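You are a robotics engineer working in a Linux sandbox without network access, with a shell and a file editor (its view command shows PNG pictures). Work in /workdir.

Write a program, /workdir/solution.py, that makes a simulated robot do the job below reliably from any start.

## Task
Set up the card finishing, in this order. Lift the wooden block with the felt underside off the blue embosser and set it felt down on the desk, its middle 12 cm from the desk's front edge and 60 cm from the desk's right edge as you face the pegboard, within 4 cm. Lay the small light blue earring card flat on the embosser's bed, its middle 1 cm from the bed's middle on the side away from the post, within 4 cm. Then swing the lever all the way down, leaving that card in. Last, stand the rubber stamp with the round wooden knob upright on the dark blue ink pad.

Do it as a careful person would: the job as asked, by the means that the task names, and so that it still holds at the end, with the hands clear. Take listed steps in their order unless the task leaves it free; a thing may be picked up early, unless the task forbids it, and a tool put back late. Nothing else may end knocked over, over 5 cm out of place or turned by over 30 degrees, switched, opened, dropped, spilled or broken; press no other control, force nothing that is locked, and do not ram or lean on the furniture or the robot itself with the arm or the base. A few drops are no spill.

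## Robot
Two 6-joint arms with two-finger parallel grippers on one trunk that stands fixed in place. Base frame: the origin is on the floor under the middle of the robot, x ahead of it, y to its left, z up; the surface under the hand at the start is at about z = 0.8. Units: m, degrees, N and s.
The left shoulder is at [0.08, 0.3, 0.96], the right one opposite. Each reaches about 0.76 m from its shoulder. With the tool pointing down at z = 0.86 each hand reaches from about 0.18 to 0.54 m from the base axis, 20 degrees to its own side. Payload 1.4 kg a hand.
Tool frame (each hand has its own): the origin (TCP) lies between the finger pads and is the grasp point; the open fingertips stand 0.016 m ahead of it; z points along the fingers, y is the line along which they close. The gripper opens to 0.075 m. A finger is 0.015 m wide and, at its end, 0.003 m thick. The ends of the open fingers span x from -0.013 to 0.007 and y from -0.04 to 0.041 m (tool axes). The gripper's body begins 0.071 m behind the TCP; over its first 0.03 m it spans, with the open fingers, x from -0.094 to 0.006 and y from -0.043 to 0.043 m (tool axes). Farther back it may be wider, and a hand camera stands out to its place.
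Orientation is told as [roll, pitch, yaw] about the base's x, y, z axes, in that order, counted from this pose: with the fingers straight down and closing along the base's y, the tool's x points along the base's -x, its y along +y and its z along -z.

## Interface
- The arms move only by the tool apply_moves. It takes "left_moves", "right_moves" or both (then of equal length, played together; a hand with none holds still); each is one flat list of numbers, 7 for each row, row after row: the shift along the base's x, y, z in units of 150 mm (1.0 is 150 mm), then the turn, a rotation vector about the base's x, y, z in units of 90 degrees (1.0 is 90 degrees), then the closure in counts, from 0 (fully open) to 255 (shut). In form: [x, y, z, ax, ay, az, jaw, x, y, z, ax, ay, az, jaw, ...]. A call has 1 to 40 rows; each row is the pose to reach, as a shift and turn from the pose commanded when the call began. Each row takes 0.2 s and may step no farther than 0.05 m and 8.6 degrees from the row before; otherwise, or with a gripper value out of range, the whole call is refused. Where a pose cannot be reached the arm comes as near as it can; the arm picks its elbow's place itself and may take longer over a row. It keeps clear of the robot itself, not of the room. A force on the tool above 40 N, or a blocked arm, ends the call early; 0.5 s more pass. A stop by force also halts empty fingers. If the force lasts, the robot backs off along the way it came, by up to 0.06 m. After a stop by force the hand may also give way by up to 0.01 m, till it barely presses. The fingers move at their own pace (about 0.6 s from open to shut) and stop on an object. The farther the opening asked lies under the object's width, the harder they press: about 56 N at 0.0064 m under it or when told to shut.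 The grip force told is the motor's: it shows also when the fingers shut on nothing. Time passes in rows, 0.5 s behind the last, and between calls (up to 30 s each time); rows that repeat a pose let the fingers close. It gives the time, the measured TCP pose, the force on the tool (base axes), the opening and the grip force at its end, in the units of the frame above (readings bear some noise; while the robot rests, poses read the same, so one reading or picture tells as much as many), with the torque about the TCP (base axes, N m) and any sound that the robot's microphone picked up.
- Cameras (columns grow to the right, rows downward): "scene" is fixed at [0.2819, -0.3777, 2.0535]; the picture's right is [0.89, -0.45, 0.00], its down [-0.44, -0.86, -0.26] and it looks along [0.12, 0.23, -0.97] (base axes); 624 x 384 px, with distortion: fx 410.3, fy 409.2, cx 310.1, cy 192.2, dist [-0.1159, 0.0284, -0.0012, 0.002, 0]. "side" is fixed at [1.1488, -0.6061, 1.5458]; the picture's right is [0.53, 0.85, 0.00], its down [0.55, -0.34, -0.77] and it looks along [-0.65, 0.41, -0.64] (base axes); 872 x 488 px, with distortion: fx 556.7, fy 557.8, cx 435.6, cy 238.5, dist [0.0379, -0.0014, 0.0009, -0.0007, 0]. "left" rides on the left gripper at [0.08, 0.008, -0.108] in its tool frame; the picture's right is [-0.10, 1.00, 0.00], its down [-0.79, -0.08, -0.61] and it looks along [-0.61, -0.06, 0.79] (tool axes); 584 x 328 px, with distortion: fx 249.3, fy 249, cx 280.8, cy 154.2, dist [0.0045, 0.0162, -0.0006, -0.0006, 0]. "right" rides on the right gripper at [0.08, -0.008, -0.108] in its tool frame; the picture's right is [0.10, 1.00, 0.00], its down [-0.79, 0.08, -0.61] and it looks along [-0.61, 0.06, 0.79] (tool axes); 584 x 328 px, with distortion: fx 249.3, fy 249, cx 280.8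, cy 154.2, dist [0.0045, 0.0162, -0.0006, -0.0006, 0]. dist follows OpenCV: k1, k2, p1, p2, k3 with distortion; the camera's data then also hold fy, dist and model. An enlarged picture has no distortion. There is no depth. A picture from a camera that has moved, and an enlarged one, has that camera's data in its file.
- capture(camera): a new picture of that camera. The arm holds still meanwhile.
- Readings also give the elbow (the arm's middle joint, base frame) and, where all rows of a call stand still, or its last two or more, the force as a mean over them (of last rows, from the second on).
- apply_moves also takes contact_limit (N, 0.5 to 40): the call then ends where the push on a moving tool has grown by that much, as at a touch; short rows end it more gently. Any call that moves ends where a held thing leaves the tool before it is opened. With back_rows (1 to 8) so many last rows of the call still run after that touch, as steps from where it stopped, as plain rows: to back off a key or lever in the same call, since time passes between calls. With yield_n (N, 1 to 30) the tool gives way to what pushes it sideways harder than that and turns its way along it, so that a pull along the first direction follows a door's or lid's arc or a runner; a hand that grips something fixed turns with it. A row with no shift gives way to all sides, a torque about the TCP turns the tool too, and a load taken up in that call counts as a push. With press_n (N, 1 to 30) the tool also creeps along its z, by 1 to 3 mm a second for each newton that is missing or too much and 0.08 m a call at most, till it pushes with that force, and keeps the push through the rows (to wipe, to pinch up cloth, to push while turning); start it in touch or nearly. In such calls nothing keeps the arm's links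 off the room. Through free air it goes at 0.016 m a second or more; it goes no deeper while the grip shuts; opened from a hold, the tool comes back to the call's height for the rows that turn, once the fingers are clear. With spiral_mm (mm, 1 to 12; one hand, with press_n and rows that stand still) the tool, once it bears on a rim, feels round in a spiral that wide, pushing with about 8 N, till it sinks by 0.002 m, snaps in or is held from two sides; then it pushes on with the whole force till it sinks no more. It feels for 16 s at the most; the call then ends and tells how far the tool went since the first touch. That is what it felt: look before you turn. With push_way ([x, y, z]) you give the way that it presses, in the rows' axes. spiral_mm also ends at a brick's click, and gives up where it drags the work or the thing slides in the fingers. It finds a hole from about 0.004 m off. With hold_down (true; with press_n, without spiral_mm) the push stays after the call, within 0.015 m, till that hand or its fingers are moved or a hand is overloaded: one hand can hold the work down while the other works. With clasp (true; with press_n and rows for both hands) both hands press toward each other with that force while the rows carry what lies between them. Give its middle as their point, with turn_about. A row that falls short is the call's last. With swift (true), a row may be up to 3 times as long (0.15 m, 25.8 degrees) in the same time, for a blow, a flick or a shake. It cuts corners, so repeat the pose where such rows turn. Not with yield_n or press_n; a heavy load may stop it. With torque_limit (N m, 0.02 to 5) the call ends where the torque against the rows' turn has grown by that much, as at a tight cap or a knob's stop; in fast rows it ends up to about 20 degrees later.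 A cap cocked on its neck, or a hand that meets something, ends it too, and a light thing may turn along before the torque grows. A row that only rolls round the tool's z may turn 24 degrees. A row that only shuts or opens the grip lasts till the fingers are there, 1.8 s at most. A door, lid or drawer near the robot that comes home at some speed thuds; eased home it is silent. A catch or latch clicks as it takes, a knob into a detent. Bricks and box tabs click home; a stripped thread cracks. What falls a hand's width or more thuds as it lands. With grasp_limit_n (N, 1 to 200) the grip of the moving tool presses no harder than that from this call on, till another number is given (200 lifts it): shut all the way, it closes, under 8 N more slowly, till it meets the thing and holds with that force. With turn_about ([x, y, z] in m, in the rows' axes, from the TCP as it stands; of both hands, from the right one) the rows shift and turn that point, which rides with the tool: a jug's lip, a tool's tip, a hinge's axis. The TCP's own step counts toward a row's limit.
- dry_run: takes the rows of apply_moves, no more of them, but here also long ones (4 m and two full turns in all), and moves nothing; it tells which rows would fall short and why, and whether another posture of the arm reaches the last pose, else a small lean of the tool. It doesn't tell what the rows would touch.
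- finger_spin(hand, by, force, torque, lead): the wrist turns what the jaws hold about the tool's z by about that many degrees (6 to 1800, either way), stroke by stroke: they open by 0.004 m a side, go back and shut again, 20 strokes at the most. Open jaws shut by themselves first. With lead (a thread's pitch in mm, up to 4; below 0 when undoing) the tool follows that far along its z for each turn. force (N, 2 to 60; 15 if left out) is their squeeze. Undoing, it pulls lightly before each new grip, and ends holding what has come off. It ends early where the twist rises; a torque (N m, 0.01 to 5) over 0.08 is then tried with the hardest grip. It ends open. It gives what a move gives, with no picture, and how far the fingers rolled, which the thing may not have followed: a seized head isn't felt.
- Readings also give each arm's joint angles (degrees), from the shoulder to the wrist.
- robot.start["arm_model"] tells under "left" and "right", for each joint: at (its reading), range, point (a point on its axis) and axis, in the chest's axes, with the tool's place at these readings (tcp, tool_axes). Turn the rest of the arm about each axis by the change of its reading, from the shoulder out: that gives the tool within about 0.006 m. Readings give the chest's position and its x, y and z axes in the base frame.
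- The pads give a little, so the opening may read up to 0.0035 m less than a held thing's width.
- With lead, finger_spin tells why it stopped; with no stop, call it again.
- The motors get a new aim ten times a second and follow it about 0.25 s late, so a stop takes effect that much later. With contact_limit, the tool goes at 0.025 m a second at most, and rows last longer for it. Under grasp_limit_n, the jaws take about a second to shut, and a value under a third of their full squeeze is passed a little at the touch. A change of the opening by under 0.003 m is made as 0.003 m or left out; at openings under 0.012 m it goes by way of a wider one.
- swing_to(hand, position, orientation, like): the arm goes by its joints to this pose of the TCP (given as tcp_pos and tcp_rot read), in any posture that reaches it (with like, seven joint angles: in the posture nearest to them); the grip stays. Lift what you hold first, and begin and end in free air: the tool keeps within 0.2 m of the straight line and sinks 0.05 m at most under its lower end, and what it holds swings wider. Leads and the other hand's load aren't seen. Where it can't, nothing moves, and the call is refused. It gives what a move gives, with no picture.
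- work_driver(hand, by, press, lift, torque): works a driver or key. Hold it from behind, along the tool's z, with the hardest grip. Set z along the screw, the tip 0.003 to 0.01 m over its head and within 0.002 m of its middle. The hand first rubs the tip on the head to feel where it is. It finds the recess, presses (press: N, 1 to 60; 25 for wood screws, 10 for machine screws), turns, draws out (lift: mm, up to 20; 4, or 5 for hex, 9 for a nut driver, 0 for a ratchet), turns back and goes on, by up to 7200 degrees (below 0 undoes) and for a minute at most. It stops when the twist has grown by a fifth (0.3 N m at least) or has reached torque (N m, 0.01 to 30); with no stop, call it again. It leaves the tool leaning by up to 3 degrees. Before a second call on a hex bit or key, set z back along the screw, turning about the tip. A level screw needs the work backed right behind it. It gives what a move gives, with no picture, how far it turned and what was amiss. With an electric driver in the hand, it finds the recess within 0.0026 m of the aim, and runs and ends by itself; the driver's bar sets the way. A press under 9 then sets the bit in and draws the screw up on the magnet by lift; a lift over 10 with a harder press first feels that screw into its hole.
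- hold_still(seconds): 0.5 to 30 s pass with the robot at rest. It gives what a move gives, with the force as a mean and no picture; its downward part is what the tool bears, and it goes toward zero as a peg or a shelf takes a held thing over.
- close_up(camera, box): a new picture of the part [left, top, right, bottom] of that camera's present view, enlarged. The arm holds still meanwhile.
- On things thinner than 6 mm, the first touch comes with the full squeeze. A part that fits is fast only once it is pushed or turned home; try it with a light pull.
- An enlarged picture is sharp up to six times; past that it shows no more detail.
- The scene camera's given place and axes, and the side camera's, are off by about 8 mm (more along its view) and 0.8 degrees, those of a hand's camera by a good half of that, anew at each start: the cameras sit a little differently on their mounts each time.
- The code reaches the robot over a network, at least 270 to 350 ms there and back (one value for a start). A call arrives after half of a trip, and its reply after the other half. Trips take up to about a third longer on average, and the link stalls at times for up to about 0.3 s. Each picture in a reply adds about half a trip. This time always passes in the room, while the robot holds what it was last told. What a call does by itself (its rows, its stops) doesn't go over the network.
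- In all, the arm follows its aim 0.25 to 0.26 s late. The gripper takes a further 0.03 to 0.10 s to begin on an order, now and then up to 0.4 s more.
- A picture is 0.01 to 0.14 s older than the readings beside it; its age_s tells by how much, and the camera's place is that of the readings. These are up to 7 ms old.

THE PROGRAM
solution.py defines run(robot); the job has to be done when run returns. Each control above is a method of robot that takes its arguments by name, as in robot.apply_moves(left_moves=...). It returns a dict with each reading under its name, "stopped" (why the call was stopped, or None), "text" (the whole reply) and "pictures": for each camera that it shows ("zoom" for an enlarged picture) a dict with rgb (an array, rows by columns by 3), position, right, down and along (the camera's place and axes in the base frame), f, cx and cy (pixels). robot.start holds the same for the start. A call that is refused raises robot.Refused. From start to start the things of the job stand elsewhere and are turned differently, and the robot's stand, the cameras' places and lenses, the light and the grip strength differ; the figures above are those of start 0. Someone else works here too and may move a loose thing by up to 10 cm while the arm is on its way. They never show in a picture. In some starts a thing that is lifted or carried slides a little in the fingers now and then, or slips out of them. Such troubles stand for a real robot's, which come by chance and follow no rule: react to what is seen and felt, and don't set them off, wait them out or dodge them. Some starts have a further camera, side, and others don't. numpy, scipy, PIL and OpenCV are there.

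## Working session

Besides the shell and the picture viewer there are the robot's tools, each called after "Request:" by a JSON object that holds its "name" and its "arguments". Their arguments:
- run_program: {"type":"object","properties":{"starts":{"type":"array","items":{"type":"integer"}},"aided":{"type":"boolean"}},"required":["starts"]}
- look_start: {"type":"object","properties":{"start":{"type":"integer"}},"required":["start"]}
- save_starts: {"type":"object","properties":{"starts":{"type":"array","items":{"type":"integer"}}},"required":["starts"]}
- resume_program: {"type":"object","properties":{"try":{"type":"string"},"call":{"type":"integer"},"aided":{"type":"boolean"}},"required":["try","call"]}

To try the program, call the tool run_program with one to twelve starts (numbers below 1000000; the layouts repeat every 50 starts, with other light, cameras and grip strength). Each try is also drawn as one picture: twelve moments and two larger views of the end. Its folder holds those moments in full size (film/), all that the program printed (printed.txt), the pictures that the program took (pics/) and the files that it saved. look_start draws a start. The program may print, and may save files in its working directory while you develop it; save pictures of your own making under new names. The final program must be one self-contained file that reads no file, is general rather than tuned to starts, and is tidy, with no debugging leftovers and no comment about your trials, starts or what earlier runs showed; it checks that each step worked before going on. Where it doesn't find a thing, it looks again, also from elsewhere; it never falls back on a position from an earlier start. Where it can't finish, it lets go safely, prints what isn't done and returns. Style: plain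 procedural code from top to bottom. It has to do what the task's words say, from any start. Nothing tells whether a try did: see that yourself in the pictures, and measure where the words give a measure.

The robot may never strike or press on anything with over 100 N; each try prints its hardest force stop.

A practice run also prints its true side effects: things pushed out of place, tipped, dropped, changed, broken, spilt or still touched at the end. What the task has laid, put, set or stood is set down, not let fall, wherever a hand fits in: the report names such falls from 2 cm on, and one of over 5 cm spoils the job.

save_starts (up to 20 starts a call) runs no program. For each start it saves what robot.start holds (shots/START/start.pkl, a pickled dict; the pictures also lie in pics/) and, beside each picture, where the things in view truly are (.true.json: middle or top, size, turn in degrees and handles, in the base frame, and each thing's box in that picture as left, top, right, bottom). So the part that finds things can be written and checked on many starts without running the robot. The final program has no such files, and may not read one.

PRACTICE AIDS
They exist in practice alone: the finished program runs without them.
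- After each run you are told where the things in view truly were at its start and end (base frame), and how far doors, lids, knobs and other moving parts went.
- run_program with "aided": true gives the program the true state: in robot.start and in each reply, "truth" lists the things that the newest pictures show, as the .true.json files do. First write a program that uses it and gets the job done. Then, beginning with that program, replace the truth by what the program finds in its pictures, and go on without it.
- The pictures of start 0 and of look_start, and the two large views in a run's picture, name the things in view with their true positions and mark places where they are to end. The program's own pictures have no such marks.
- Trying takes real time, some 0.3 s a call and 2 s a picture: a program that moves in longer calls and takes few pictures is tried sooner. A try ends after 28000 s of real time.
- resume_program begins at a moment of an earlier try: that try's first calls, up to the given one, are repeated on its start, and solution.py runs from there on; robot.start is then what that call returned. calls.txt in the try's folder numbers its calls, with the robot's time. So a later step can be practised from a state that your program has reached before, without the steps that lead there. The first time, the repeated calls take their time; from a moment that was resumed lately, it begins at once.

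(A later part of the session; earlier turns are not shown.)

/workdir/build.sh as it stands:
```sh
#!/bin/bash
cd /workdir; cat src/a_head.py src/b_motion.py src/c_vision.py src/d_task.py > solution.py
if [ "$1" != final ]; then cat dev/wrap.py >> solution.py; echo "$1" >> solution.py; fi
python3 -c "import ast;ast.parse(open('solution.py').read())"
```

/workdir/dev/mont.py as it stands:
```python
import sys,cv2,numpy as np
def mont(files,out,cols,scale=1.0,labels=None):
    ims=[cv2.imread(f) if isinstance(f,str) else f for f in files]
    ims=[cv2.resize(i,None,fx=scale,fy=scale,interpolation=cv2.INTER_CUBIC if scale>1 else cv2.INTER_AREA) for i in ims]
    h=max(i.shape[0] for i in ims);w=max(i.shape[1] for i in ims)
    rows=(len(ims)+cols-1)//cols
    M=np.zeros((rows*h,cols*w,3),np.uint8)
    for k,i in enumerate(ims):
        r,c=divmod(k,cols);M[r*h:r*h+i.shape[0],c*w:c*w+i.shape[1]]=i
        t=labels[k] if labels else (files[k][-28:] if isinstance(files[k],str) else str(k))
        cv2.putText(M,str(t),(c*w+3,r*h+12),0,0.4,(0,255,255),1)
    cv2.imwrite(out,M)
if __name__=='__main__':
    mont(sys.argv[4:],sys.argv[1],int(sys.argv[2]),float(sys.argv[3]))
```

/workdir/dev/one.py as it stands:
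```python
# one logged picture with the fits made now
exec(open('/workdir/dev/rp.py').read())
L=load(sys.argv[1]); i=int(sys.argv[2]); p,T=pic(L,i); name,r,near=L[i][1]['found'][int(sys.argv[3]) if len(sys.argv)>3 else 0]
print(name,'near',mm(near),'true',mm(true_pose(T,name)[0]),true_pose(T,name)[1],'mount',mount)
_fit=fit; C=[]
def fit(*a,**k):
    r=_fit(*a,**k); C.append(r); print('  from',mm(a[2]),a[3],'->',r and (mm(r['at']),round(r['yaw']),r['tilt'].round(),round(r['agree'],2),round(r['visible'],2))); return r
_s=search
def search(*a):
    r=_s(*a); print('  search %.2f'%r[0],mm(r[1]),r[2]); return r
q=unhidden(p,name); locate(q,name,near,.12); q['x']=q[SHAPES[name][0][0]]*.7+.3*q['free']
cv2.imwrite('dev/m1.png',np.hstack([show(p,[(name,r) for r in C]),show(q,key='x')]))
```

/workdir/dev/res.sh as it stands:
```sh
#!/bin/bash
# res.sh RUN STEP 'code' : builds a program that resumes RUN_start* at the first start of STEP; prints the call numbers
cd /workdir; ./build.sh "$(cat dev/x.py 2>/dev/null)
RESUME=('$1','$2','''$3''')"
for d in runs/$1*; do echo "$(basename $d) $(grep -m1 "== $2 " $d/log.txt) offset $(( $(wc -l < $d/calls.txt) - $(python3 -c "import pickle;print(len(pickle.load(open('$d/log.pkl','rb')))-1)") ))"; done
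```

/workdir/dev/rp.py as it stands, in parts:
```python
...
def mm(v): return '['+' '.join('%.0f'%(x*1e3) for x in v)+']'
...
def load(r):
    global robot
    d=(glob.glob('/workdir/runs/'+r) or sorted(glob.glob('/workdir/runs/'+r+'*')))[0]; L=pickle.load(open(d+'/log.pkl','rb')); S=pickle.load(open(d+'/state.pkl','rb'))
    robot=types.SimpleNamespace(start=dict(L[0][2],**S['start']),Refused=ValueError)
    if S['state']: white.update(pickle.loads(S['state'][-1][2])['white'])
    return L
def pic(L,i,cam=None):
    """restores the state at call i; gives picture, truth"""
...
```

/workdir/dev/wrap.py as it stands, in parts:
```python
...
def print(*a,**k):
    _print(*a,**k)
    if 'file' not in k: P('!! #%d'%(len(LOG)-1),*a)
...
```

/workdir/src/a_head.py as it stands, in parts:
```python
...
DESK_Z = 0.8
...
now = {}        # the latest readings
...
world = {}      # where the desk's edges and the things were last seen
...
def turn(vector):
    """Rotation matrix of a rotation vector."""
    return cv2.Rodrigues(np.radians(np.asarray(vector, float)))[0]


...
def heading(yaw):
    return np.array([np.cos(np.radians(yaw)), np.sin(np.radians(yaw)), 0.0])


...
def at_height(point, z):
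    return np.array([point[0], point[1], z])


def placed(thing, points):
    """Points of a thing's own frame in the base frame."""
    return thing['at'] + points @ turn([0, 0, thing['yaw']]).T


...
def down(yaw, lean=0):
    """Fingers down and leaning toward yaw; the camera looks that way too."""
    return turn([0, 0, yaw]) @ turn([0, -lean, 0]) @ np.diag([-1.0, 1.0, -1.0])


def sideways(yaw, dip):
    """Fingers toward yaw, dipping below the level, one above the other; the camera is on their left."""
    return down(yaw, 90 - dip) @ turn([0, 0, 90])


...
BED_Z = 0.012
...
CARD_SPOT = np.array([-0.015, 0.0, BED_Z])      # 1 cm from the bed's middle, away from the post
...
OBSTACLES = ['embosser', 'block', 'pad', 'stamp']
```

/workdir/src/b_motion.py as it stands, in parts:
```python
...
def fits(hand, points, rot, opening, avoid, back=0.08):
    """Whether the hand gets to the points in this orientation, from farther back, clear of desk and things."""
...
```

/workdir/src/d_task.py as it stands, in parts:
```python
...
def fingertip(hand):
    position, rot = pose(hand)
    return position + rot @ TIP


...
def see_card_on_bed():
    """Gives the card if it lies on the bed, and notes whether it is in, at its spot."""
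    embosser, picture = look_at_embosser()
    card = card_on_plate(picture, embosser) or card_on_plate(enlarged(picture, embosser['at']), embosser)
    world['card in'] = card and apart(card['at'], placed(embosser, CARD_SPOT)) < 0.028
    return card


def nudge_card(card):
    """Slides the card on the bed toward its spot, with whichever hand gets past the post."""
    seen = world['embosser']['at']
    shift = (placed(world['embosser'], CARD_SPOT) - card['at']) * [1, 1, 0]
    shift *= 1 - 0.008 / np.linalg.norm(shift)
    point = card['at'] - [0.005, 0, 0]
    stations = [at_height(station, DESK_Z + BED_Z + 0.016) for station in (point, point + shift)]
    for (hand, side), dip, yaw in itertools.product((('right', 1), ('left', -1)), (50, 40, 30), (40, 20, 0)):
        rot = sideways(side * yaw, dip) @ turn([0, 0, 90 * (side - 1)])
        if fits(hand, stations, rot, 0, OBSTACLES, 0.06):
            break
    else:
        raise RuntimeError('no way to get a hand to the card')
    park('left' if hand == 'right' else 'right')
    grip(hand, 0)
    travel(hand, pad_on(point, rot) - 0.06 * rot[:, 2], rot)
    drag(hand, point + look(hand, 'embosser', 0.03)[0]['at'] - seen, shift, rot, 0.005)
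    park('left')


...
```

Request:
{"name": "resume_program", "arguments": {"try": "045_start66", "call": 123, "aided": true}}

```text
start 66: the program ran to its end; ended at 343 s after 24 calls; force stops 0; side effects: none; picture: runs/048_start66/film.png
truly, at the start (base frame, m): felt wiping block middle [0.445, -0.095, 0.829], turned -90.0 degrees; desk front top [0.38, -0.1, 0.8], turned -90.0 degrees; earring card middle [0.492, -0.292, 0.8], turned -86.0 degrees; embosser bed top [0.46, -0.05, 0.812], turned -90.0 degrees; embosser lever middle [0.484, -0.05, 0.88], turned to -0.0 degrees (shut 0.0, open 45.0); rubber stamp middle [0.479, 0.259, 0.839], turned 33.0 degrees; ink pad middle [0.353, 0.127, 0.807], turned -28.0 degrees; blue jar lid middle [0.565, 0.265, 0.867], turned -90.0 degrees; white jar lid middle [0.565, 0.34, 0.867], turned -90.0 degrees; blue bead jar middle [0.565, 0.265, 0.835], turned -90.0 degrees; white bead jar middle [0.565, 0.34, 0.835], turned -90.0 degrees; red jar lid middle [0.565, 0.19, 0.867], turned -90.0 degrees; red bead jar middle [0.565, 0.19, 0.835], turned -90.0 degrees; bangle middle [0.57, 0.43, 0.803], turned -90.0 degrees; card embosser middle [0.465, -0.05, 0.821], turned -90.0 degrees; bangle middle [0.57, 0.515, 0.803], turned -90.0 degrees
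truly, at the end (base frame, m): felt wiping block middle [0.347, -0.287, 0.817], turned -89.0 degrees; desk front top [0.38, -0.1, 0.8], turned -90.0 degrees; earring card middle [0.451, -0.029, 0.812], turned -51.0 degrees; embosser bed top [0.46, -0.05, 0.812], turned -90.0 degrees; embosser lever middle [0.484, -0.05, 0.88], turned to -0.0 degrees (shut 0.0, open 45.0); rubber stamp middle [0.479, 0.259, 0.839], turned 33.0 degrees; ink pad middle [0.353, 0.127, 0.807], turned -28.0 degrees
truly, parts that move: embosser lever turns from 0 (shut) to 45 (open) degrees: -0 at the start, -0 to -0 on the way, -0 at the end; tare key slides from 0 (shut) to 2 (open) mm: -0 at the start, -0 to -0 on the way, -0 at the end; counter plus key slides from 0 (shut) to 2 (open) mm: -0 at the start, -0 to -0 on the way, -0 at the end; counter zero key slides from 0 (shut) to 2 (open) mm: -0 at the start, -0 to -0 on the way, -0 at the end; mirror light key slides from 0 (shut) to 2 (open) mm: -0 at the start, -0 to -0 on the way, -0 at the end; mirror head turns from 0 (shut) to 35 (open) degrees: 0 at the start, 0 to 0 on the way, 0 at the end; spray bottle trigger turns from 0 (shut) to 20 (open) degrees: -0 at the start, -0 to -0 on the way, -0 at the end
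```

```bash
cd /workdir && for r in 046 047 048; do echo "--- $r"; grep -v "travel\|move \[" runs/${r}*/log.txt | cut -c1-190 | head -40; done
```

```text
--- 046
== card_on_bed #0 t=315
 #4 grip 0.075 -> 0.075 0.0 
 #5 right sees embosser [515 6 793] y1 tilt 1 -1 a0.89 v0.95 err [-0 6 -7] yaw 1
 #5 card on plate ('[-5 41 0]', 130) card[495 41 812] y-141 t0 embosser[515 0 821] y-90 t0
== nudge_card #5 t=326
 #6 grip 0.000 -> 0.0 37.0 
 #10 right sees embosser [519 8 793] y0 tilt 1 -4 a0.70 v0.86 err [4 8 -7] yaw 0
 #20 drag [494 49 805] [4 -33 0] card[496 40 812] y-141 t0
 #24 grip 0.075 -> 0.0745 0.2 
 #25 right sees embosser [515 5 794] y1 tilt 2 -0 a0.86 v0.94 err [-0 5 -6] yaw 1
 #25 card on plate ('[-3 40 0]', 130) card[496 40 812] y-141 t0 embosser[515 0 821] y-90 t0
== nudge_card #25 t=371
 #26 grip 0.000 -> 0.0 39.3 
 #30 right sees embosser [511 8 801] y-1 tilt 2 -3 a0.80 v0.86 err [-4 8 1] yaw -1
 #37 drag [488 48 813] [2 -32 0] card[496 38 812] y-141 t0
 #41 grip 0.075 -> 0.075 0.2 
 #42 right sees embosser [514 9 793] y0 tilt 1 -1 a0.92 v0.95 err [-1 8 -7] yaw 0
 #42 card on plate ('[-4 38 0]', 130) card[497 39 812] y-142 t0 embosser[515 1 821] y-90 t0
== nudge_card #42 t=408
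 #43 grip 0.000 -> 0.0 39.3 
 #47 right sees embosser [519 9 793] y0 tilt 1 -3 a0.69 v0.86 err [4 8 -7] yaw 0
 #58 drag [496 46 805] [3 -30 0] card[498 37 812] y-142 t0
 #62 grip 0.075 -> 0.075 0.1 
 #63 right sees embosser [515 6 794] y1 tilt 2 -1 a0.88 v0.94 err [-0 5 -6] yaw 1
 #63 card on plate ('[-2 36 0]', 130) card[498 36 812] y-142 t0 embosser[515 1 821] y-90 t0
== nudge_card #63 t=454
 #64 grip 0.000 -> 0.0 33.7 
 #68 right sees embosser [514 8 800] y1 tilt 1 -2 a0.85 v0.84 err [-1 7 0] yaw 1
 #75 drag [492 44 812] [1 -28 0] card[498 35 812] y-143 t0
!! #75 card_on_bed: the card does not come to its spot on the bed
== let_go #75 t=480
 #77 grip 0.075 -> 0.075 0.0 
== card_on_bed #80 t=487
 #84 grip 0.075 -> 0.075 0.1 
 #85 right sees embosser [515 7 794] y1 tilt 1 -1 a0.89 v0.95 err [0 6 -6] yaw 1
 #85 card on plate ('[-2 34 0]', 130) card[498 35 812] y-143 t0 embosser[515 1 821] y-90 t0
== nudge_card #85 t=498
 #86 grip 0.000 -> 0.0 35.0 
 #90 right sees embosser [519 9 793] y0 tilt 1 -4 a0.66 v0.87 err [4 8 -7] yaw 0
 #90 right sees embosser [513 8 800] y1 tilt 6 3 a0.85 v0.87 err [-2 7 -0] yaw 1
--- 047
== card_on_bed #0 t=278
 #3 grip 0.075 -> 0.0749 0.0 
 #4 right sees embosser [513 -54 793] y1 tilt -4 3 a0.95 v1.00 err [-2 -4 -7] yaw 1
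 #4 card on plate ('[1 -44 0]', 125) card[500 -95 812] y-147 t0 embosser[515 -50 821] y-90 t0
== nudge_card #4 t=287
 #5 grip 0.000 -> 0.0 42.9 
 #8 right sees embosser [521 -51 786] y0 tilt -3 5 a0.79 v0.74 err [6 -1 -14] yaw 0
 #14 drag [502 -96 798] [-1 36 0] card[502 -89 812] y-147 t0
 #18 grip 0.075 -> 0.0749 0.1 
 #19 right sees embosser [515 -52 794] y0 tilt -4 3 a0.96 v0.98 err [-1 -4 -6] yaw 1
 #19 card on plate ('[3 -38 0]', 125) card[503 -87 812] y-148 t0 embosser[516 -48 821] y-91 t0
== nudge_card #19 t=322
 #20 grip 0.000 -> 0.0 39.3 
 #24 right sees embosser [522 -49 786] y-0 tilt -3 5 a0.79 v0.75 err [6 -1 -14] yaw 1
 #30 drag [504 -87 798] [-2 30 0] card[505 -81 812] y-147 t0
 #34 grip 0.075 -> 0.0749 0.1 
 #35 right sees embosser [515 -50 794] y-0 tilt -4 3 a0.94 v0.97 err [-2 -3 -6] yaw 1
 #35 card on plate ('[4 -33 0]', 125) card[506 -79 812] y-148 t0 embosser[517 -47 821] y-91 t0
== nudge_card #35 t=359
 #36 grip 0.000 -> 0.0 44.2 
 #40 right sees embosser [523 -48 786] y-1 tilt -3 5 a0.79 v0.77 err [6 -1 -14] yaw 0
 #46 drag [506 -80 798] [-3 25 0] card[508 -74 812] y-147 t0
 #50 grip 0.075 -> 0.0749 0.0 
 #51 right sees embosser [516 -49 794] y-1 tilt -4 3 a0.96 v0.98 err [-2 -4 -6] yaw 1
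 #51 card on plate ('[5 -27 0]', 125) card[508 -72 812] y-148 t0 embosser[518 -45 821] y-92 t0
True
 #54 scene sees block NONE
 #54 scene sees card NONE
END t=405 card[508 -72 812] y-148 t0 block[403 -307 817] y-90 t0 pad[341 8 807] y97 t0 stamp[460 168 839] y133 t0 embosser[518 -45 821] y-92 t0
--- 048
== card_on_bed #0 t=286
 #3 grip 0.075 -> 0.0747 0.1 
 #4 right sees embosser [463 -48 796] y2 tilt 1 1 a0.90 v0.97 err [-2 2 -4] yaw 2
 #4 card on plate ('[-44 36 0]', 40) card[407 -13 812] y-50 t0 embosser[465 -50 821] y-90 t0
== nudge_card #4 t=295
 #5 grip 0.000 -> 0.0 37.4 
 #8 right sees embosser [460 -44 794] y3 tilt -1 1 a0.75 v0.86 err [-5 6 -6] yaw 3
 #16 drag [396 -8 806] [37 -31 0] card[451 -29 812] y-51 t0
 #20 grip 0.075 -> 0.0747 0.1 
 #21 right sees embosser [463 -48 796] y2 tilt 1 1 a0.85 v0.96 err [-2 2 -4] yaw 2
 #21 card on plate ('[1 22 0]', 40) card[451 -29 812] y-51 t0 embosser[465 -50 821] y-90 t0
True
 #24 scene sees block NONE
 #24 scene sees card NONE
END t=342 card[451 -29 812] y-51 t0 block[347 -287 817] y-89 t0 pad[353 127 807] y-28 t0 stamp[479 259 839] y33 t0 embosser[465 -50 821] y-90 t0
```

```bash
cd /workdir && cat > dev/t1.py <<'EOF'
exec(open('/workdir/dev/rp.py').read())
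import sys
L=load(sys.argv[1])
for i in range(int(sys.argv[2]),int(sys.argv[3])+1):
    n,k,o=L[i]; now.update(o)
    T={t['name']:t for t in o.get('truth') or []}
    h='right' if len(sys.argv)<5 else sys.argv[4]
    print(i,n,{a:b for a,b in k.items() if a in('press_n',)},len(k.get(h+'_moves',[]))//7,'tip',mm(fingertip(h)),'F',np.round(now[h+'_contact_force']).astype(int),[mm(T[x]['centre']) for x in ('earring card','card embosser') if x in T])
EOF
python3 dev/t1.py 046 9 21; python3 dev/t1.py 047 7 15; python3 dev/t1.py 048 7 17; python3 dev/one.py 046_start56 10
```

```text
9 apply_moves {} 10 tip [449 30 850] F [0 0 3] ['[495 41 812]', '[515 0 821]']
10 capture {} 0 tip [449 30 850] F [0 0 3] ['[495 41 812]', '[515 0 821]']
11 apply_moves {} 12 tip [499 50 821] F [-4 -3  2] ['[496 42 812]', '[515 0 821]']
12 apply_moves {} 6 tip [499 50 820] F [0 0 4] ['[496 42 812]', '[515 0 821]']
13 apply_moves {} 5 tip [499 50 820] F [-1  0  3] ['[496 42 812]', '[515 0 821]']
14 apply_moves {} 5 tip [499 50 820] F [-1 -1  3] ['[496 42 812]', '[515 0 821]']
15 apply_moves {'press_n': 3} 8 tip [499 50 819] F [-2 -1  6] ['[496 42 812]', '[515 0 821]']
16 apply_moves {'press_n': 3} 4 tip [508 26 819] F [3 4 3] ['[497 41 812]', '[515 0 821]']
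17 apply_moves {'press_n': 3} 1 tip [506 20 819] F [2 5 3] ['[497 41 812]', '[515 0 821]']
18 apply_moves {} 2 tip [508 23 819] F [-4 -4  6] ['[497 41 812]', '[515 0 821]']
19 apply_moves {} 6 tip [483 2 837] F [-1  0 -3] ['[496 40 812]', '[515 0 821]']
20 swing_to {} 0 tip [483 2 836] F [ 0  0 -1] ['[496 40 812]', '[515 0 821]']
21 apply_moves {} 10 tip [483 1 979] F [ 0  0 -3] ['[496 40 812]', '[515 0 821]']
7 apply_moves {} 6 tip [467 -124 855] F [1 1 2] ['[500 -95 812]', '[515 -50 821]']
8 capture {} 0 tip [467 -124 855] F [1 1 2] ['[500 -95 812]', '[515 -50 821]']
9 apply_moves {} 13 tip [502 -98 804] F [-3 -2  2] ['[500 -95 812]', '[515 -50 821]']
10 apply_moves {'press_n': 3} 8 tip [510 -95 797] F [-2 -1  3] ['[502 -94 812]', '[515 -50 821]']
11 apply_moves {'press_n': 3} 4 tip [514 -57 797] F [-3 -2  3] ['[503 -89 812]', '[515 -50 821]']
12 apply_moves {} 1 tip [514 -56 797] F [-6 -2  2] ['[503 -89 812]', '[515 -50 821]']
13 apply_moves {} 6 tip [506 -59 848] F [ 1  0 -2] ['[502 -89 812]', '[515 -50 821]']
14 swing_to {} 0 tip [506 -60 848] F [ 0 -1  0] ['[502 -89 812]', '[515 -50 821]']
15 apply_moves {} 8 tip [509 -61 984] F [0 0 0] ['[503 -87 812]', '[516 -48 821]']
7 apply_moves {} 6 tip [366 -27 857] F [1 0 2] ['[407 -13 812]', '[465 -50 821]']
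8 capture {} 0 tip [366 -27 857] F [1 0 2] ['[407 -13 812]', '[465 -50 821]']
9 apply_moves {} 11 tip [397 -11 811] F [-3  0  1] ['[407 -13 812]', '[465 -50 821]']
10 apply_moves {'press_n': 3} 8 tip [405 -4 809] F [-2 -1  4] ['[412 -7 812]', '[465 -50 821]']
11 apply_moves {'press_n': 3} 6 tip [443 -27 809] F [-4  0  4] ['[447 -24 812]', '[465 -50 821]']
12 apply_moves {'press_n': 3} 1 tip [447 -32 809] F [-2  2  5] ['[450 -28 812]', '[465 -50 821]']
13 apply_moves {'press_n': 3} 1 tip [447 -35 809] F [1 1 2] ['[451 -29 812]', '[465 -50 821]']
14 apply_moves {} 2 tip [450 -33 809] F [-4 -3  4] ['[452 -28 812]', '[465 -50 821]']
15 apply_moves {} 6 tip [438 -41 855] F [ 0  0 -3] ['[451 -29 812]', '[465 -50 821]']
16 swing_to {} 0 tip [438 -41 855] F [0 0 0] ['[451 -29 812]', '[465 -50 821]']
17 apply_moves {} 8 tip [436 -41 979] F [ 0  0 -2] ['[451 -29 812]', '[465 -50 821]']
embosser near [515 6 793] true [515 0 800] 0.0 mount {'right': array([ 0.007, -0.001, -0.005]), 'left': array([ 0.003, -0.001,  0.003])}
  search 0.38 [523 12 793] 0
  from [523 12 793] 0 -> ('[519 8 793]', 0, array([ 1., -4.]), np.float64(0.7), np.float64(0.86))
  from [523 12 793] 0 -> ('[519 8 793]', 0, array([ 1., -4.]), np.float64(0.7), np.float64(0.86))
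  from [515 6 793] 0.5714997587112823 -> ('[519 8 793]', 0, array([ 1., -4.]), np.float64(0.69), np.float64(0.86))
  from [515 6 793] 0.5714997587112823 -> ('[519 8 793]', 0, array([ 1., -4.]), np.float64(0.7), np.float64(0.86))
```

View /workdir/runs/046_start56/film.png

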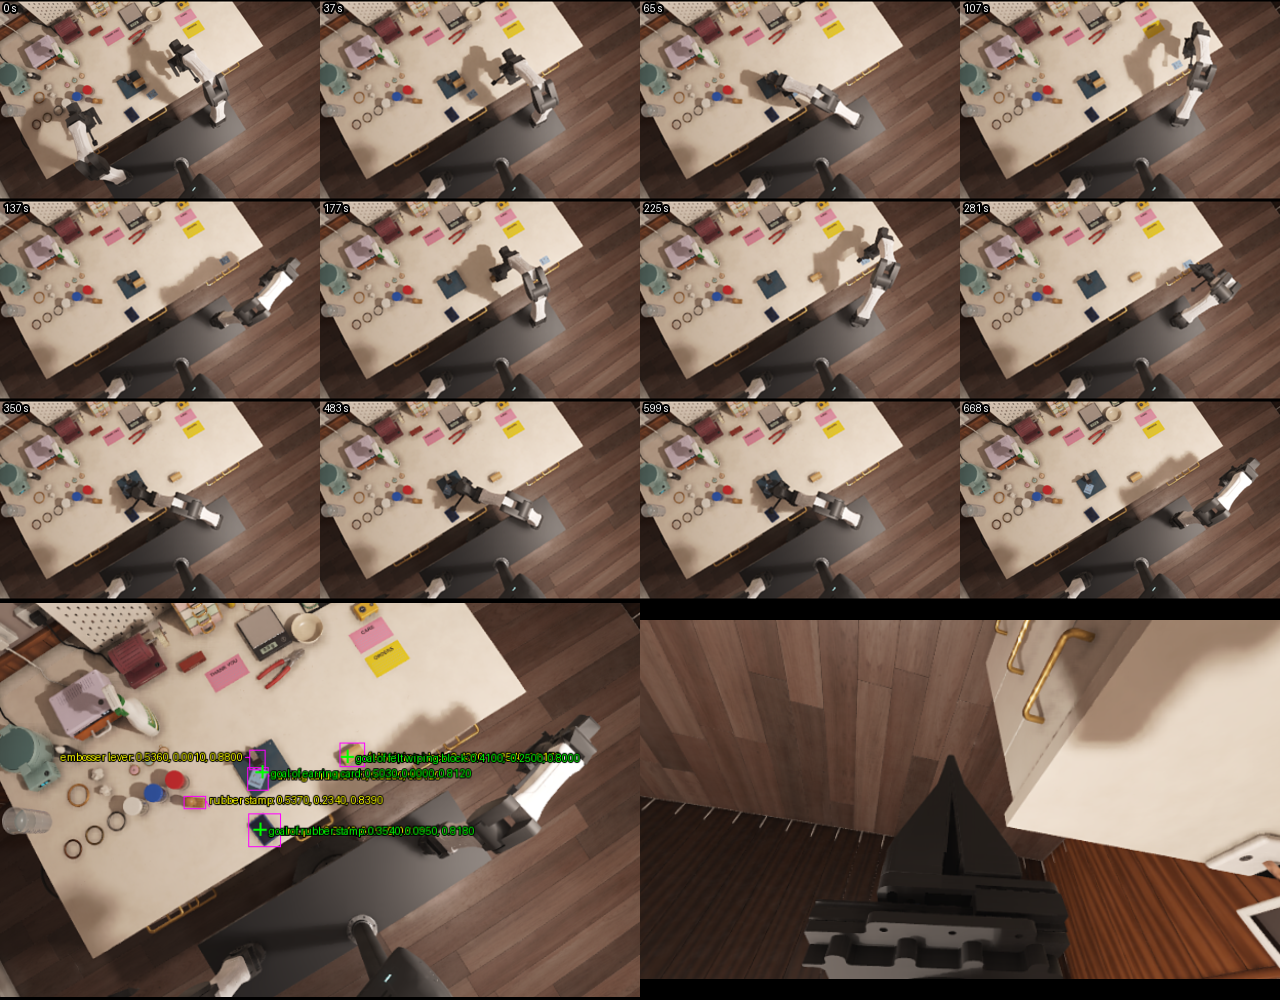

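```bash
cd /workdir && cat > dev/nf.py <<'EOF'
exec(open('/workdir/dev/rp.py').read())
L=load('045_start56'); pic(L,142)
for ex,ey in ((.465,-.05),(.515,0),(.565,.05),(.565,-.05),(.465,.05)):
    world.clear(); world['embosser']=dict(at=np.array([ex,ey,.8]),yaw=0); world['block']=dict(at=np.array([ex-.105,ey-.25,.8]),yaw=90)
    print('embosser',ex,ey)
    for dx in (-.04,-.02,0,.02,.04):
        row=[]
        for dy in (-.055,-.035,0,.035,.055):
            spot=placed(world['embosser'],CARD_SPOT); at=spot+[dx,dy,0]; shift=spot-at
            if np.linalg.norm(shift)<.028: row.append('     .     '); continue
            shift*=1-.02/np.linalg.norm(shift); r='    NO     '
            for lean,hand,yaw in itertools.product((24,32,40,44),('right','left'),(0,30,-30,60,-60,90,-90)):
                point=at-.013*heading(yaw)
                if fits(hand,[at_height(p,DESK_Z+BED_Z+.012) for p in (point,point+shift)],down(yaw,lean),0,OBSTACLES,.06): r='%s%4d/%2d   '%(hand[0],yaw,lean); break
            row.append(r)
        print('  %5.2f'%dx,*row)
EOF
time python3 dev/nf.py; grep -v "travel" runs/045_start59/log.txt | sed -n '/== card_on_bed/,$p' | head -20 | cut -c1-170
```

```text
embosser 0.465 -0.05
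  -0.04     NO          NO          NO          NO          NO     
  -0.02     NO          NO           .          NO          NO     
   0.00     NO          NO           .          NO          NO     
   0.02     NO          NO           .          NO          NO     
   0.04     NO          NO          NO          NO          NO     
embosser 0.515 0
  -0.04     NO          NO          NO          NO          NO     
  -0.02     NO          NO           .          NO          NO     
   0.00     NO          NO           .          NO          NO     
   0.02     NO          NO           .          NO          NO     
   0.04     NO          NO          NO          NO          NO     
embosser 0.565 0.05
  -0.04     NO          NO          NO          NO          NO     
  -0.02     NO          NO           .          NO          NO     
   0.00     NO          NO           .          NO          NO     
   0.02     NO          NO           .          NO          NO     
   0.04     NO          NO          NO          NO          NO     
embosser 0.565 -0.05
  -0.04     NO          NO          NO          NO          NO     
  -0.02     NO          NO           .          NO          NO     
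   0.00     NO          NO           .          NO          NO     
   0.02     NO          NO           .          NO          NO     
   0.04     NO          NO          NO          NO          NO     
embosser 0.465 0.05
  -0.04     NO          NO          NO          NO          NO     
  -0.02     NO          NO           .          NO          NO     
   0.00     NO          NO           .          NO          NO     
   0.02     NO          NO           .          NO          NO     
   0.04     NO          NO          NO          NO          NO     
== card_on_bed #120 t=278
 #123 grip 0.075 -> 0.0749 0.0 
 #124 right sees embosser [514 -54 794] y1 tilt -4 3 a0.95 v1.00 err [-1 -4 -6] yaw 1
 #124 card on plate ('[1 -44 0]', 125) card[500 -95 812] y-147 t0 embosser[515 -50 821] y-90 t0
 #125 grip 0.000 -> 0.0 42.9 
#129 STOPPED stopped in row 4 (right hand): the force on the tool passed its limit at 46 N (the readings are from after the stop); the commanded pose is now the measured 
!! #129 lay_card: stopped in row 4 (right hand): the force on the tool passed its limit at 46 N (the readings are from after the stop); the commanded pose is now the meas
== let_go #129 t=300
 #131 grip 0.075 -> 0.0749 0.0 
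== lay_card #134 t=308
 #137 scene sees block NONE
 #137 scene sees card NONE
== card_on_bed #137 t=316
 #140 grip 0.075 -> 0.0749 0.0 
 #141 right sees embosser [513 -54 794] y1 tilt -4 3 a0.96 v1.00 err [-2 -4 -6] yaw 1
 #141 card on plate ('[1 -44 0]', 125) card[500 -95 812] y-147 t0 embosser[515 -50 821] y-90 t0
 #142 grip 0.000 -> 0.0 39.5 
#146 STOPPED stopped in row 3 (right hand): the force on the tool passed its limit at 42 N (the readings are from after the stop); the commanded pose is now the measured 
!! #146 lay_card: stopped in row 3 (right hand): the force on the tool passed its limit at 42 N (the readings are from after the stop); the commanded pose is now the meas
== let_go #146 t=340
real	0m5.269s
user	0m4.294s
sys	0m0.085s
```

```bash
cd /workdir && sed -i 's/BED_Z+.012/BED_Z+.016/; s/point=at-.013\*heading(yaw)/point=at-.02*heading(yaw)/' dev/nf.py && python3 dev/nf.py
```

```text
embosser 0.465 -0.05
  -0.04     NO      r  60/44    r   0/44    l -60/44        NO     
  -0.02     NO          NO           .          NO          NO     
   0.00     NO          NO           .          NO          NO     
   0.02     NO          NO           .          NO          NO     
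   0.04     NO          NO          NO          NO          NO     
embosser 0.515 0
  -0.04     NO      r  60/44    r   0/44    l -60/44        NO     
  -0.02     NO          NO           .          NO          NO     
   0.00     NO          NO           .          NO          NO     
   0.02     NO          NO           .          NO          NO     
   0.04     NO          NO          NO          NO          NO     
embosser 0.565 0.05
  -0.04     NO      r  60/44    r   0/44    l -60/44        NO     
  -0.02     NO          NO           .          NO          NO     
   0.00     NO          NO           .          NO          NO     
   0.02     NO          NO           .          NO          NO     
   0.04     NO          NO          NO          NO          NO     
embosser 0.565 -0.05
  -0.04     NO      r  60/44    r   0/44    l -60/44        NO     
  -0.02     NO          NO           .          NO          NO     
   0.00     NO          NO           .          NO          NO     
   0.02     NO          NO           .          NO          NO     
   0.04     NO          NO          NO          NO          NO     
embosser 0.465 0.05
  -0.04     NO      r  60/44    r   0/44    l -60/44        NO     
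  -0.02     NO          NO           .          NO          NO     
   0.00     NO          NO           .          NO          NO     
   0.02     NO          NO           .          NO          NO     
   0.04     NO          NO          NO          NO          NO     
```

```bash
cd /workdir && sed -i "s/(24,32,40,44),('right','left'),(0,30,-30,60,-60,90,-90)/(-20,-30,-38),('right','left'),range(-180,180,20)/; s/point=at-.02\*heading(yaw)/point=at+.012*heading(yaw)/" dev/nf.py && time python3 dev/nf.py; python3 -c "
import pickle;s=pickle.load(open('shots/0/start.pkl','rb'));print(s['arm_model']['right']['range'])"
```

```text
embosser 0.465 -0.05
  -0.04     NO          NO          NO          NO          NO     
  -0.02     NO          NO           .          NO          NO     
   0.00     NO          NO           .          NO          NO     
   0.02     NO          NO           .          NO          NO     
   0.04     NO          NO          NO          NO          NO     
embosser 0.515 0
  -0.04     NO          NO          NO          NO          NO     
  -0.02     NO          NO           .          NO          NO     
   0.00     NO          NO           .          NO          NO     
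   0.02     NO          NO           .          NO          NO     
   0.04     NO          NO          NO          NO          NO     
embosser 0.565 0.05
  -0.04     NO          NO          NO          NO          NO     
  -0.02     NO          NO           .          NO          NO     
   0.00     NO          NO           .          NO          NO     
   0.02     NO          NO           .          NO          NO     
   0.04     NO          NO          NO          NO          NO     
embosser 0.565 -0.05
  -0.04     NO          NO          NO          NO          NO     
  -0.02     NO          NO           .          NO          NO     
   0.00     NO          NO           .          NO          NO     
   0.02     NO          NO           .          NO          NO     
   0.04     NO          NO          NO          NO          NO     
embosser 0.465 0.05
  -0.04     NO          NO          NO          NO          NO     
  -0.02     NO          NO           .          NO          NO     
   0.00     NO          NO           .          NO          NO     
   0.02     NO          NO           .          NO          NO     
   0.04     NO          NO          NO          NO          NO     
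[[-148.0, 173.0], [-88.0, 118.0], [0.0, 0.0], [2.0, 175.0], [-88.0, 88.0], [2.0, 178.0], [-118.0, 118.0]]
real	0m8.208s
user	0m7.673s
sys	0m0.055s
```

```bash
cd /workdir && python3 - <<'EOF'
p='src/d_task.py'; s=open(p).read()
s=s.replace("for (hand, side), dip, yaw in itertools.product((('right', 1), ('left', -1)), (50, 40, 30), (40, 20, 0)):","for dip, (hand, side), yaw in itertools.product((50, 40), (('right', 1), ('left', -1)), (40, 20, 0)):")
s=s.replace("CARD_SPOT)) < 0.028","CARD_SPOT)) < 0.033")
open(p,'w').write(s)
EOF
cat > dev/nf.py <<'EOF'
exec(open('/workdir/dev/rp.py').read())
L=load('045_start56'); pic(L,142)
for ex,ey in ((.465,-.05),(.515,0),(.565,.05),(.565,-.05),(.465,.05)):
    world.clear(); world['embosser']=dict(at=np.array([ex,ey,.8]),yaw=0); world['block']=dict(at=np.array([ex-.105,ey-.25,.8]),yaw=90)
    print('embosser',ex,ey)
    for dx in (-.04,-.02,0,.02,.04):
        row=[]
        for dy in (-.055,-.035,0,.035,.055):
            spot=placed(world['embosser'],CARD_SPOT); at=spot+[dx,dy,0]; shift=spot-at
            if np.linalg.norm(shift)<.028: row.append('    .    '); continue
            shift*=1-.008/np.linalg.norm(shift); r='   NO    '
            for dip,(hand,side),yaw in itertools.product((50,40),(('right',1),('left',-1)),(40,20,0)):
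                point=at-[.005,0,0]
                if fits(hand,[at_height(p,DESK_Z+BED_Z+.016) for p in (point,point+shift)],sideways(side*yaw,dip)@turn([0,0,90*(side-1)]),0,OBSTACLES,.06): r='%s%3d/%2d  '%(hand[0],yaw,dip); break
            row.append(r)
        print('  %5.2f'%dx,*row)
EOF
python3 dev/nf.py; dev/res.sh 045_start card_on_bed 'P(succeeds(card_on_bed,2)); survey()' >/dev/null
```

```text
embosser 0.465 -0.05
  -0.04 r 20/50   r 20/50   r 20/50   r 20/50   r 20/50  
  -0.02 r 40/50   r 20/50       .     l 20/50   l 40/50  
   0.00 r 40/50   r 40/50       .     l 40/50   l 40/50  
   0.02 r 40/50   r 40/40       .     l 40/40   l 40/50  
   0.04 r 20/40   r 20/40      NO     l 20/40   l 20/40  
embosser 0.515 0
  -0.04 r 20/50   r 20/50   r 20/50   r 20/50   r 20/50  
  -0.02 r 40/50   r 20/50       .     l 20/50   l 40/50  
   0.00 r 40/50   r 40/50       .     l 40/50   l 40/50  
   0.02 r 40/50   r 40/40       .     l 40/40   l 40/50  
   0.04 r 20/40   r 20/40      NO     l 20/40   l 20/40  
embosser 0.565 0.05
  -0.04 r 20/50   r 20/50   r 20/50   r 20/50   r 20/50  
  -0.02 r 40/50   r 20/50       .     l 20/50   l 40/50  
   0.00 r 40/50   r 40/50       .     l 40/50   l 40/50  
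   0.02 r 40/50   r 40/40       .     l 40/40   l 40/50  
   0.04 r 20/40   r 20/40      NO     l 20/40   l 20/40  
embosser 0.565 -0.05
  -0.04 r 20/50   r 20/50   r 20/50   r 20/50   r 20/50  
  -0.02 r 40/50   r 20/50       .     l 20/50   l 40/50  
   0.00 r 40/50   r 40/50       .     l 40/50   l 40/50  
   0.02 r 40/50   r 40/40       .     l 40/40   l 40/50  
   0.04 r 20/40   r 20/40      NO     l 20/40   l 20/40  
embosser 0.465 0.05
  -0.04 r 20/50   r 20/50   l 20/50   l 20/50   l 20/50  
  -0.02 r 40/50   r 20/50       .     l 20/50   l 40/50  
   0.00 r 40/50   r 40/50       .     l 40/50   l 40/50  
   0.02 r 40/50   r 40/40       .     l 40/40   l 40/50  
   0.04 r 20/40   r 20/40      NO     l 20/40   l 20/40  
```

Request:
{"name": "resume_program", "arguments": {"try": "045_start56", "call": 137, "aided": true}}

```text
start 56: the program ran to its end; ended at 403 s after 32 calls; force stops 0; side effects: none; picture: runs/049_start56/film.png
truly, at the start (base frame, m): felt wiping block middle [0.495, -0.045, 0.829], turned -90.0 degrees; desk front top [0.43, -0.05, 0.8], turned -90.0 degrees; earring card middle [0.396, -0.075, 0.8], turned -175.0 degrees; embosser bed top [0.51, 0.0, 0.812], turned -90.0 degrees; embosser lever middle [0.534, 0.0, 0.88], turned to -0.0 degrees (shut 0.0, open 45.0); rubber stamp middle [0.537, 0.234, 0.839], turned -124.0 degrees; ink pad middle [0.354, 0.095, 0.807], turned 6.0 degrees; blue jar lid middle [0.615, 0.315, 0.867], turned -90.0 degrees; blue bead jar middle [0.615, 0.315, 0.835], turned -90.0 degrees; red jar lid middle [0.615, 0.24, 0.867], turned -90.0 degrees; red bead jar middle [0.615, 0.24, 0.835], turned -90.0 degrees; white jar lid middle [0.615, 0.39, 0.867], turned -90.0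 degrees; white bead jar middle [0.615, 0.39, 0.835], turned -90.0 degrees; bangle middle [0.62, 0.48, 0.803], turned -90.0 degrees; index card middle [0.615, -0.52, 0.801], turned -90.0 degrees; card embosser middle [0.515, 0.0, 0.821], turned -90.0 degrees
truly, at the end (base frame, m): felt wiping block middle [0.408, -0.254, 0.817], turned -90.0 degrees; desk front top [0.43, -0.05, 0.8], turned -90.0 degrees; earring card middle [0.501, 0.009, 0.812], turned -141.0 degrees; embosser bed top [0.51, 0.0, 0.812], turned -90.0 degrees; embosser lever middle [0.534, 0.0, 0.88], turned to -0.0 degrees (shut 0.0, open 45.0); rubber stamp middle [0.537, 0.234, 0.839], turned -124.0 degrees; ink pad middle [0.354, 0.095, 0.807], turned 6.0 degrees
truly, parts that move: embosser lever turns from 0 (shut) to 45 (open) degrees: -0 at the start, -0 to -0 on the way, -0 at the end; wide shallow drawer slides from 0 (shut) to 360 (open) mm: 0 at the start, 0 to 0 on the way, 0 at the end; spray bottle trigger turns from 0 (shut) to 20 (open) degrees: -0 at the start, -0 to -0 on the way, -0 at the end
```

Request:
{"name": "resume_program", "arguments": {"try": "045_start67", "call": 133, "aided": true}}

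```text
start 67: the program ran to its end; ended at 355 s after 22 calls; force stops 0; side effects: none; picture: runs/050_start67/film.png
truly, at the start (base frame, m): felt wiping block middle [0.495, -0.045, 0.829], turned -90.0 degrees; desk front top [0.43, -0.05, 0.8], turned -90.0 degrees; earring card middle [0.35, -0.07, 0.8], turned 178.0 degrees; embosser bed top [0.51, 0.0, 0.812], turned -90.0 degrees; embosser lever middle [0.534, 0.0, 0.88], turned to -0.0 degrees (shut 0.0, open 45.0); rubber stamp middle [0.44, 0.243, 0.839], turned 122.0 degrees; ink pad middle [0.382, 0.046, 0.807], turned 167.0 degrees; blue jar lid middle [0.615, 0.315, 0.867], turned -90.0 degrees; blue bead jar middle [0.615, 0.315, 0.835], turned -90.0 degrees; red jar lid middle [0.615, 0.24, 0.867], turned -90.0 degrees; red bead jar middle [0.615, 0.24, 0.835], turned -90.0 degrees; white jar lid middle [0.615, 0.39, 0.867], turned -90.0 degrees; white bead jar middle [0.615, 0.39, 0.835], turned -90.0 degrees; bangle middle [0.62, 0.48, 0.803], turned -90.0 degrees; index card middle [0.615, -0.52, 0.801], turned -90.0 degrees; card embosser middle [0.515, 0.0, 0.821], turned -90.0 degrees
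truly, at the end (base frame, m): felt wiping block middle [0.406, -0.266, 0.817], turned -91.0 degrees; desk front top [0.43, -0.05, 0.8], turned -90.0 degrees; earring card middle [0.5, -0.019, 0.812], turned -143.0 degrees; embosser bed top [0.51, 0.0, 0.812], turned -90.0 degrees; embosser lever middle [0.534, 0.0, 0.88], turned to -0.0 degrees (shut 0.0, open 45.0); rubber stamp middle [0.44, 0.243, 0.839], turned 122.0 degrees; ink pad middle [0.382, 0.046, 0.807], turned 167.0 degrees
truly, parts that move: embosser lever turns from 0 (shut) to 45 (open) degrees: -0 at the start, -0 to -0 on the way, -0 at the end; wide shallow drawer slides from 0 (shut) to 360 (open) mm: 0 at the start, 0 to 0 on the way, 0 at the end; tare key slides from 0 (shut) to 2 (open) mm: -0 at the start, -0 to -0 on the way, -0 at the end; right middle drawer slides from 0 (shut) to 360 (open) mm: 0 at the start, 0 to 0 on the way, 0 at the end; counter zero key slides from 0 (shut) to 2 (open) mm: -0 at the start, -0 to -0 on the way, -0 at the end; counter plus key slides from 0 (shut) to 2 (open) mm: -0 at the start, -0 to -0 on the way, -0 at the end; mirror head turns from 0 (shut) to 35 (open) degrees: 0 at the start, 0 to 0 on the way, 0 at the end
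```

```bash
cd /workdir && for r in 049 050; do echo "--- $r"; grep -v "travel\|move \[\|grip" runs/${r}*/log.txt | cut -c1-170 | head -30; done
```

```text
--- 049
== card_on_bed #0 t=315
 #5 right sees embosser [515 7 793] y0 tilt 1 -1 a0.90 v0.97 err [-0 7 -7] yaw 0
 #5 card on plate ('[-5 41 0]', 130) card[495 41 812] y-141 t0 embosser[515 0 821] y-90 t0
== nudge_card #5 t=327
 #11 left sees embosser [518 -4 793] y-1 tilt -1 -2 a0.64 v0.79 err [3 -4 -7] yaw -1
 #11 left sees embosser [518 -4 793] y-1 tilt 4 2 a0.63 v0.79 err [3 -4 -7] yaw -1
 #11 left sees embosser [518 -4 793] y-1 tilt 4 -2 a0.65 v0.80 err [3 -4 -7] yaw -1
 #11 left sees embosser [518 -4 793] y-1 tilt 4 -7 a0.62 v0.80 err [3 -4 -7] yaw -1
 #11 left sees embosser [517 -3 793] y-1 tilt -1 2 a0.64 v0.79 err [2 -3 -7] yaw -1
 #11 left sees embosser [518 -4 793] y-1 tilt -1 -2 a0.64 v0.79 err [3 -4 -7] yaw -1
 #11 left sees embosser [518 -4 793] y-0 tilt -1 -7 a0.63 v0.79 err [3 -4 -7] yaw -0
 #11 left sees embosser [518 -3 793] y-1 tilt -6 2 a0.62 v0.79 err [3 -3 -7] yaw -1
 #11 left sees embosser [518 -4 794] y-0 tilt -6 -2 a0.62 v0.79 err [3 -4 -6] yaw -0
 #11 left sees embosser [519 -4 794] y-0 tilt -6 -7 a0.63 v0.79 err [4 -4 -6] yaw -0
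 #20 drag [493 37 805] [4 -33 0] card[501 9 812] y-141 t0
 #29 right sees embosser [513 8 793] y1 tilt 1 -1 a0.88 v0.93 err [-2 8 -7] yaw 1
 #29 card on plate ('[2 10 0]', 130) card[501 9 812] y-141 t0 embosser[515 0 821] y-90 t0
True
 #32 scene sees block NONE
 #32 scene sees card NONE
END t=402 card[501 9 812] y-141 t0 block[408 -254 817] y-90 t0 pad[354 95 807] y6 t0 stamp[537 234 839] y-124 t0 embosser[515 0 821] y-90 t0
--- 050
== card_on_bed #0 t=300
 #4 right sees embosser [516 4 799] y-0 tilt -2 -1 a0.89 v0.95 err [1 4 -1] yaw -0
 #4 card on plate ('[-29 -45 0]', 130) card[472 -46 812] y-141 t0 embosser[515 0 821] y-90 t0
== nudge_card #4 t=309
 #8 right sees embosser [511 3 797] y-0 tilt -0 -2 a0.71 v0.78 err [-4 3 -3] yaw -0
 #14 drag [463 -41 809] [24 38 0] card[500 -20 812] y-143 t0
 #19 right sees embosser [517 3 799] y-0 tilt -2 -1 a0.93 v0.96 err [2 3 -1] yaw -0
 #19 card on plate ('[0 -19 0]', 125) card[500 -19 812] y-143 t0 embosser[515 0 821] y-90 t0
True
 #22 scene sees block NONE
 #22 scene sees card NONE
END t=354 card[500 -19 812] y-143 t0 block[406 -266 817] y-91 t0 pad[382 46 807] y167 t0 stamp[440 243 839] y122 t0 embosser[515 0 821] y-90 t0
```

```bash
cd /workdir && python3 - <<'EOF'
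p='src/d_task.py'; s=open(p).read()
s=s.replace("rot = sideways(side * yaw, dip) @ turn([0, 0, 90 * (side - 1)])","rot = sideways(side * yaw, dip, side)")
open(p,'w').write(s)
p='src/a_head.py'; s=open(p).read()
s=s.replace('''def sideways(yaw, dip):
    """Fingers toward yaw, dipping below the level, one above the other; the camera is on their left."""
    return down(yaw, 90 - dip) @ turn([0, 0, 90])''','''def sideways(yaw, dip, side=1):
    """Fingers toward yaw, dipping below the level, one above the other; the camera on their left (1) or right (-1)."""
    return down(yaw, 90 - dip) @ turn([0, 0, 90 * side])''')
open(p,'w').write(s)
EOF
./build.sh; awk 'length>120' solution.py | head -3 | cut -c1-100
```

```text
NAMES={'card':'earring card','block':'felt wiping block','pad':'ink pad','stamp':'rubber stamp','emb
    if 'pictures' in o and o['pictures']: k['tag']=CUR[0]; k['mount']=dict(mount); k['world']={a:(di
    p,R=pose(hand); P(' #%d move'%(len(LOG)-1),mm(position),'err',mm(p-position),'%.0f'%np.linalg.no
```

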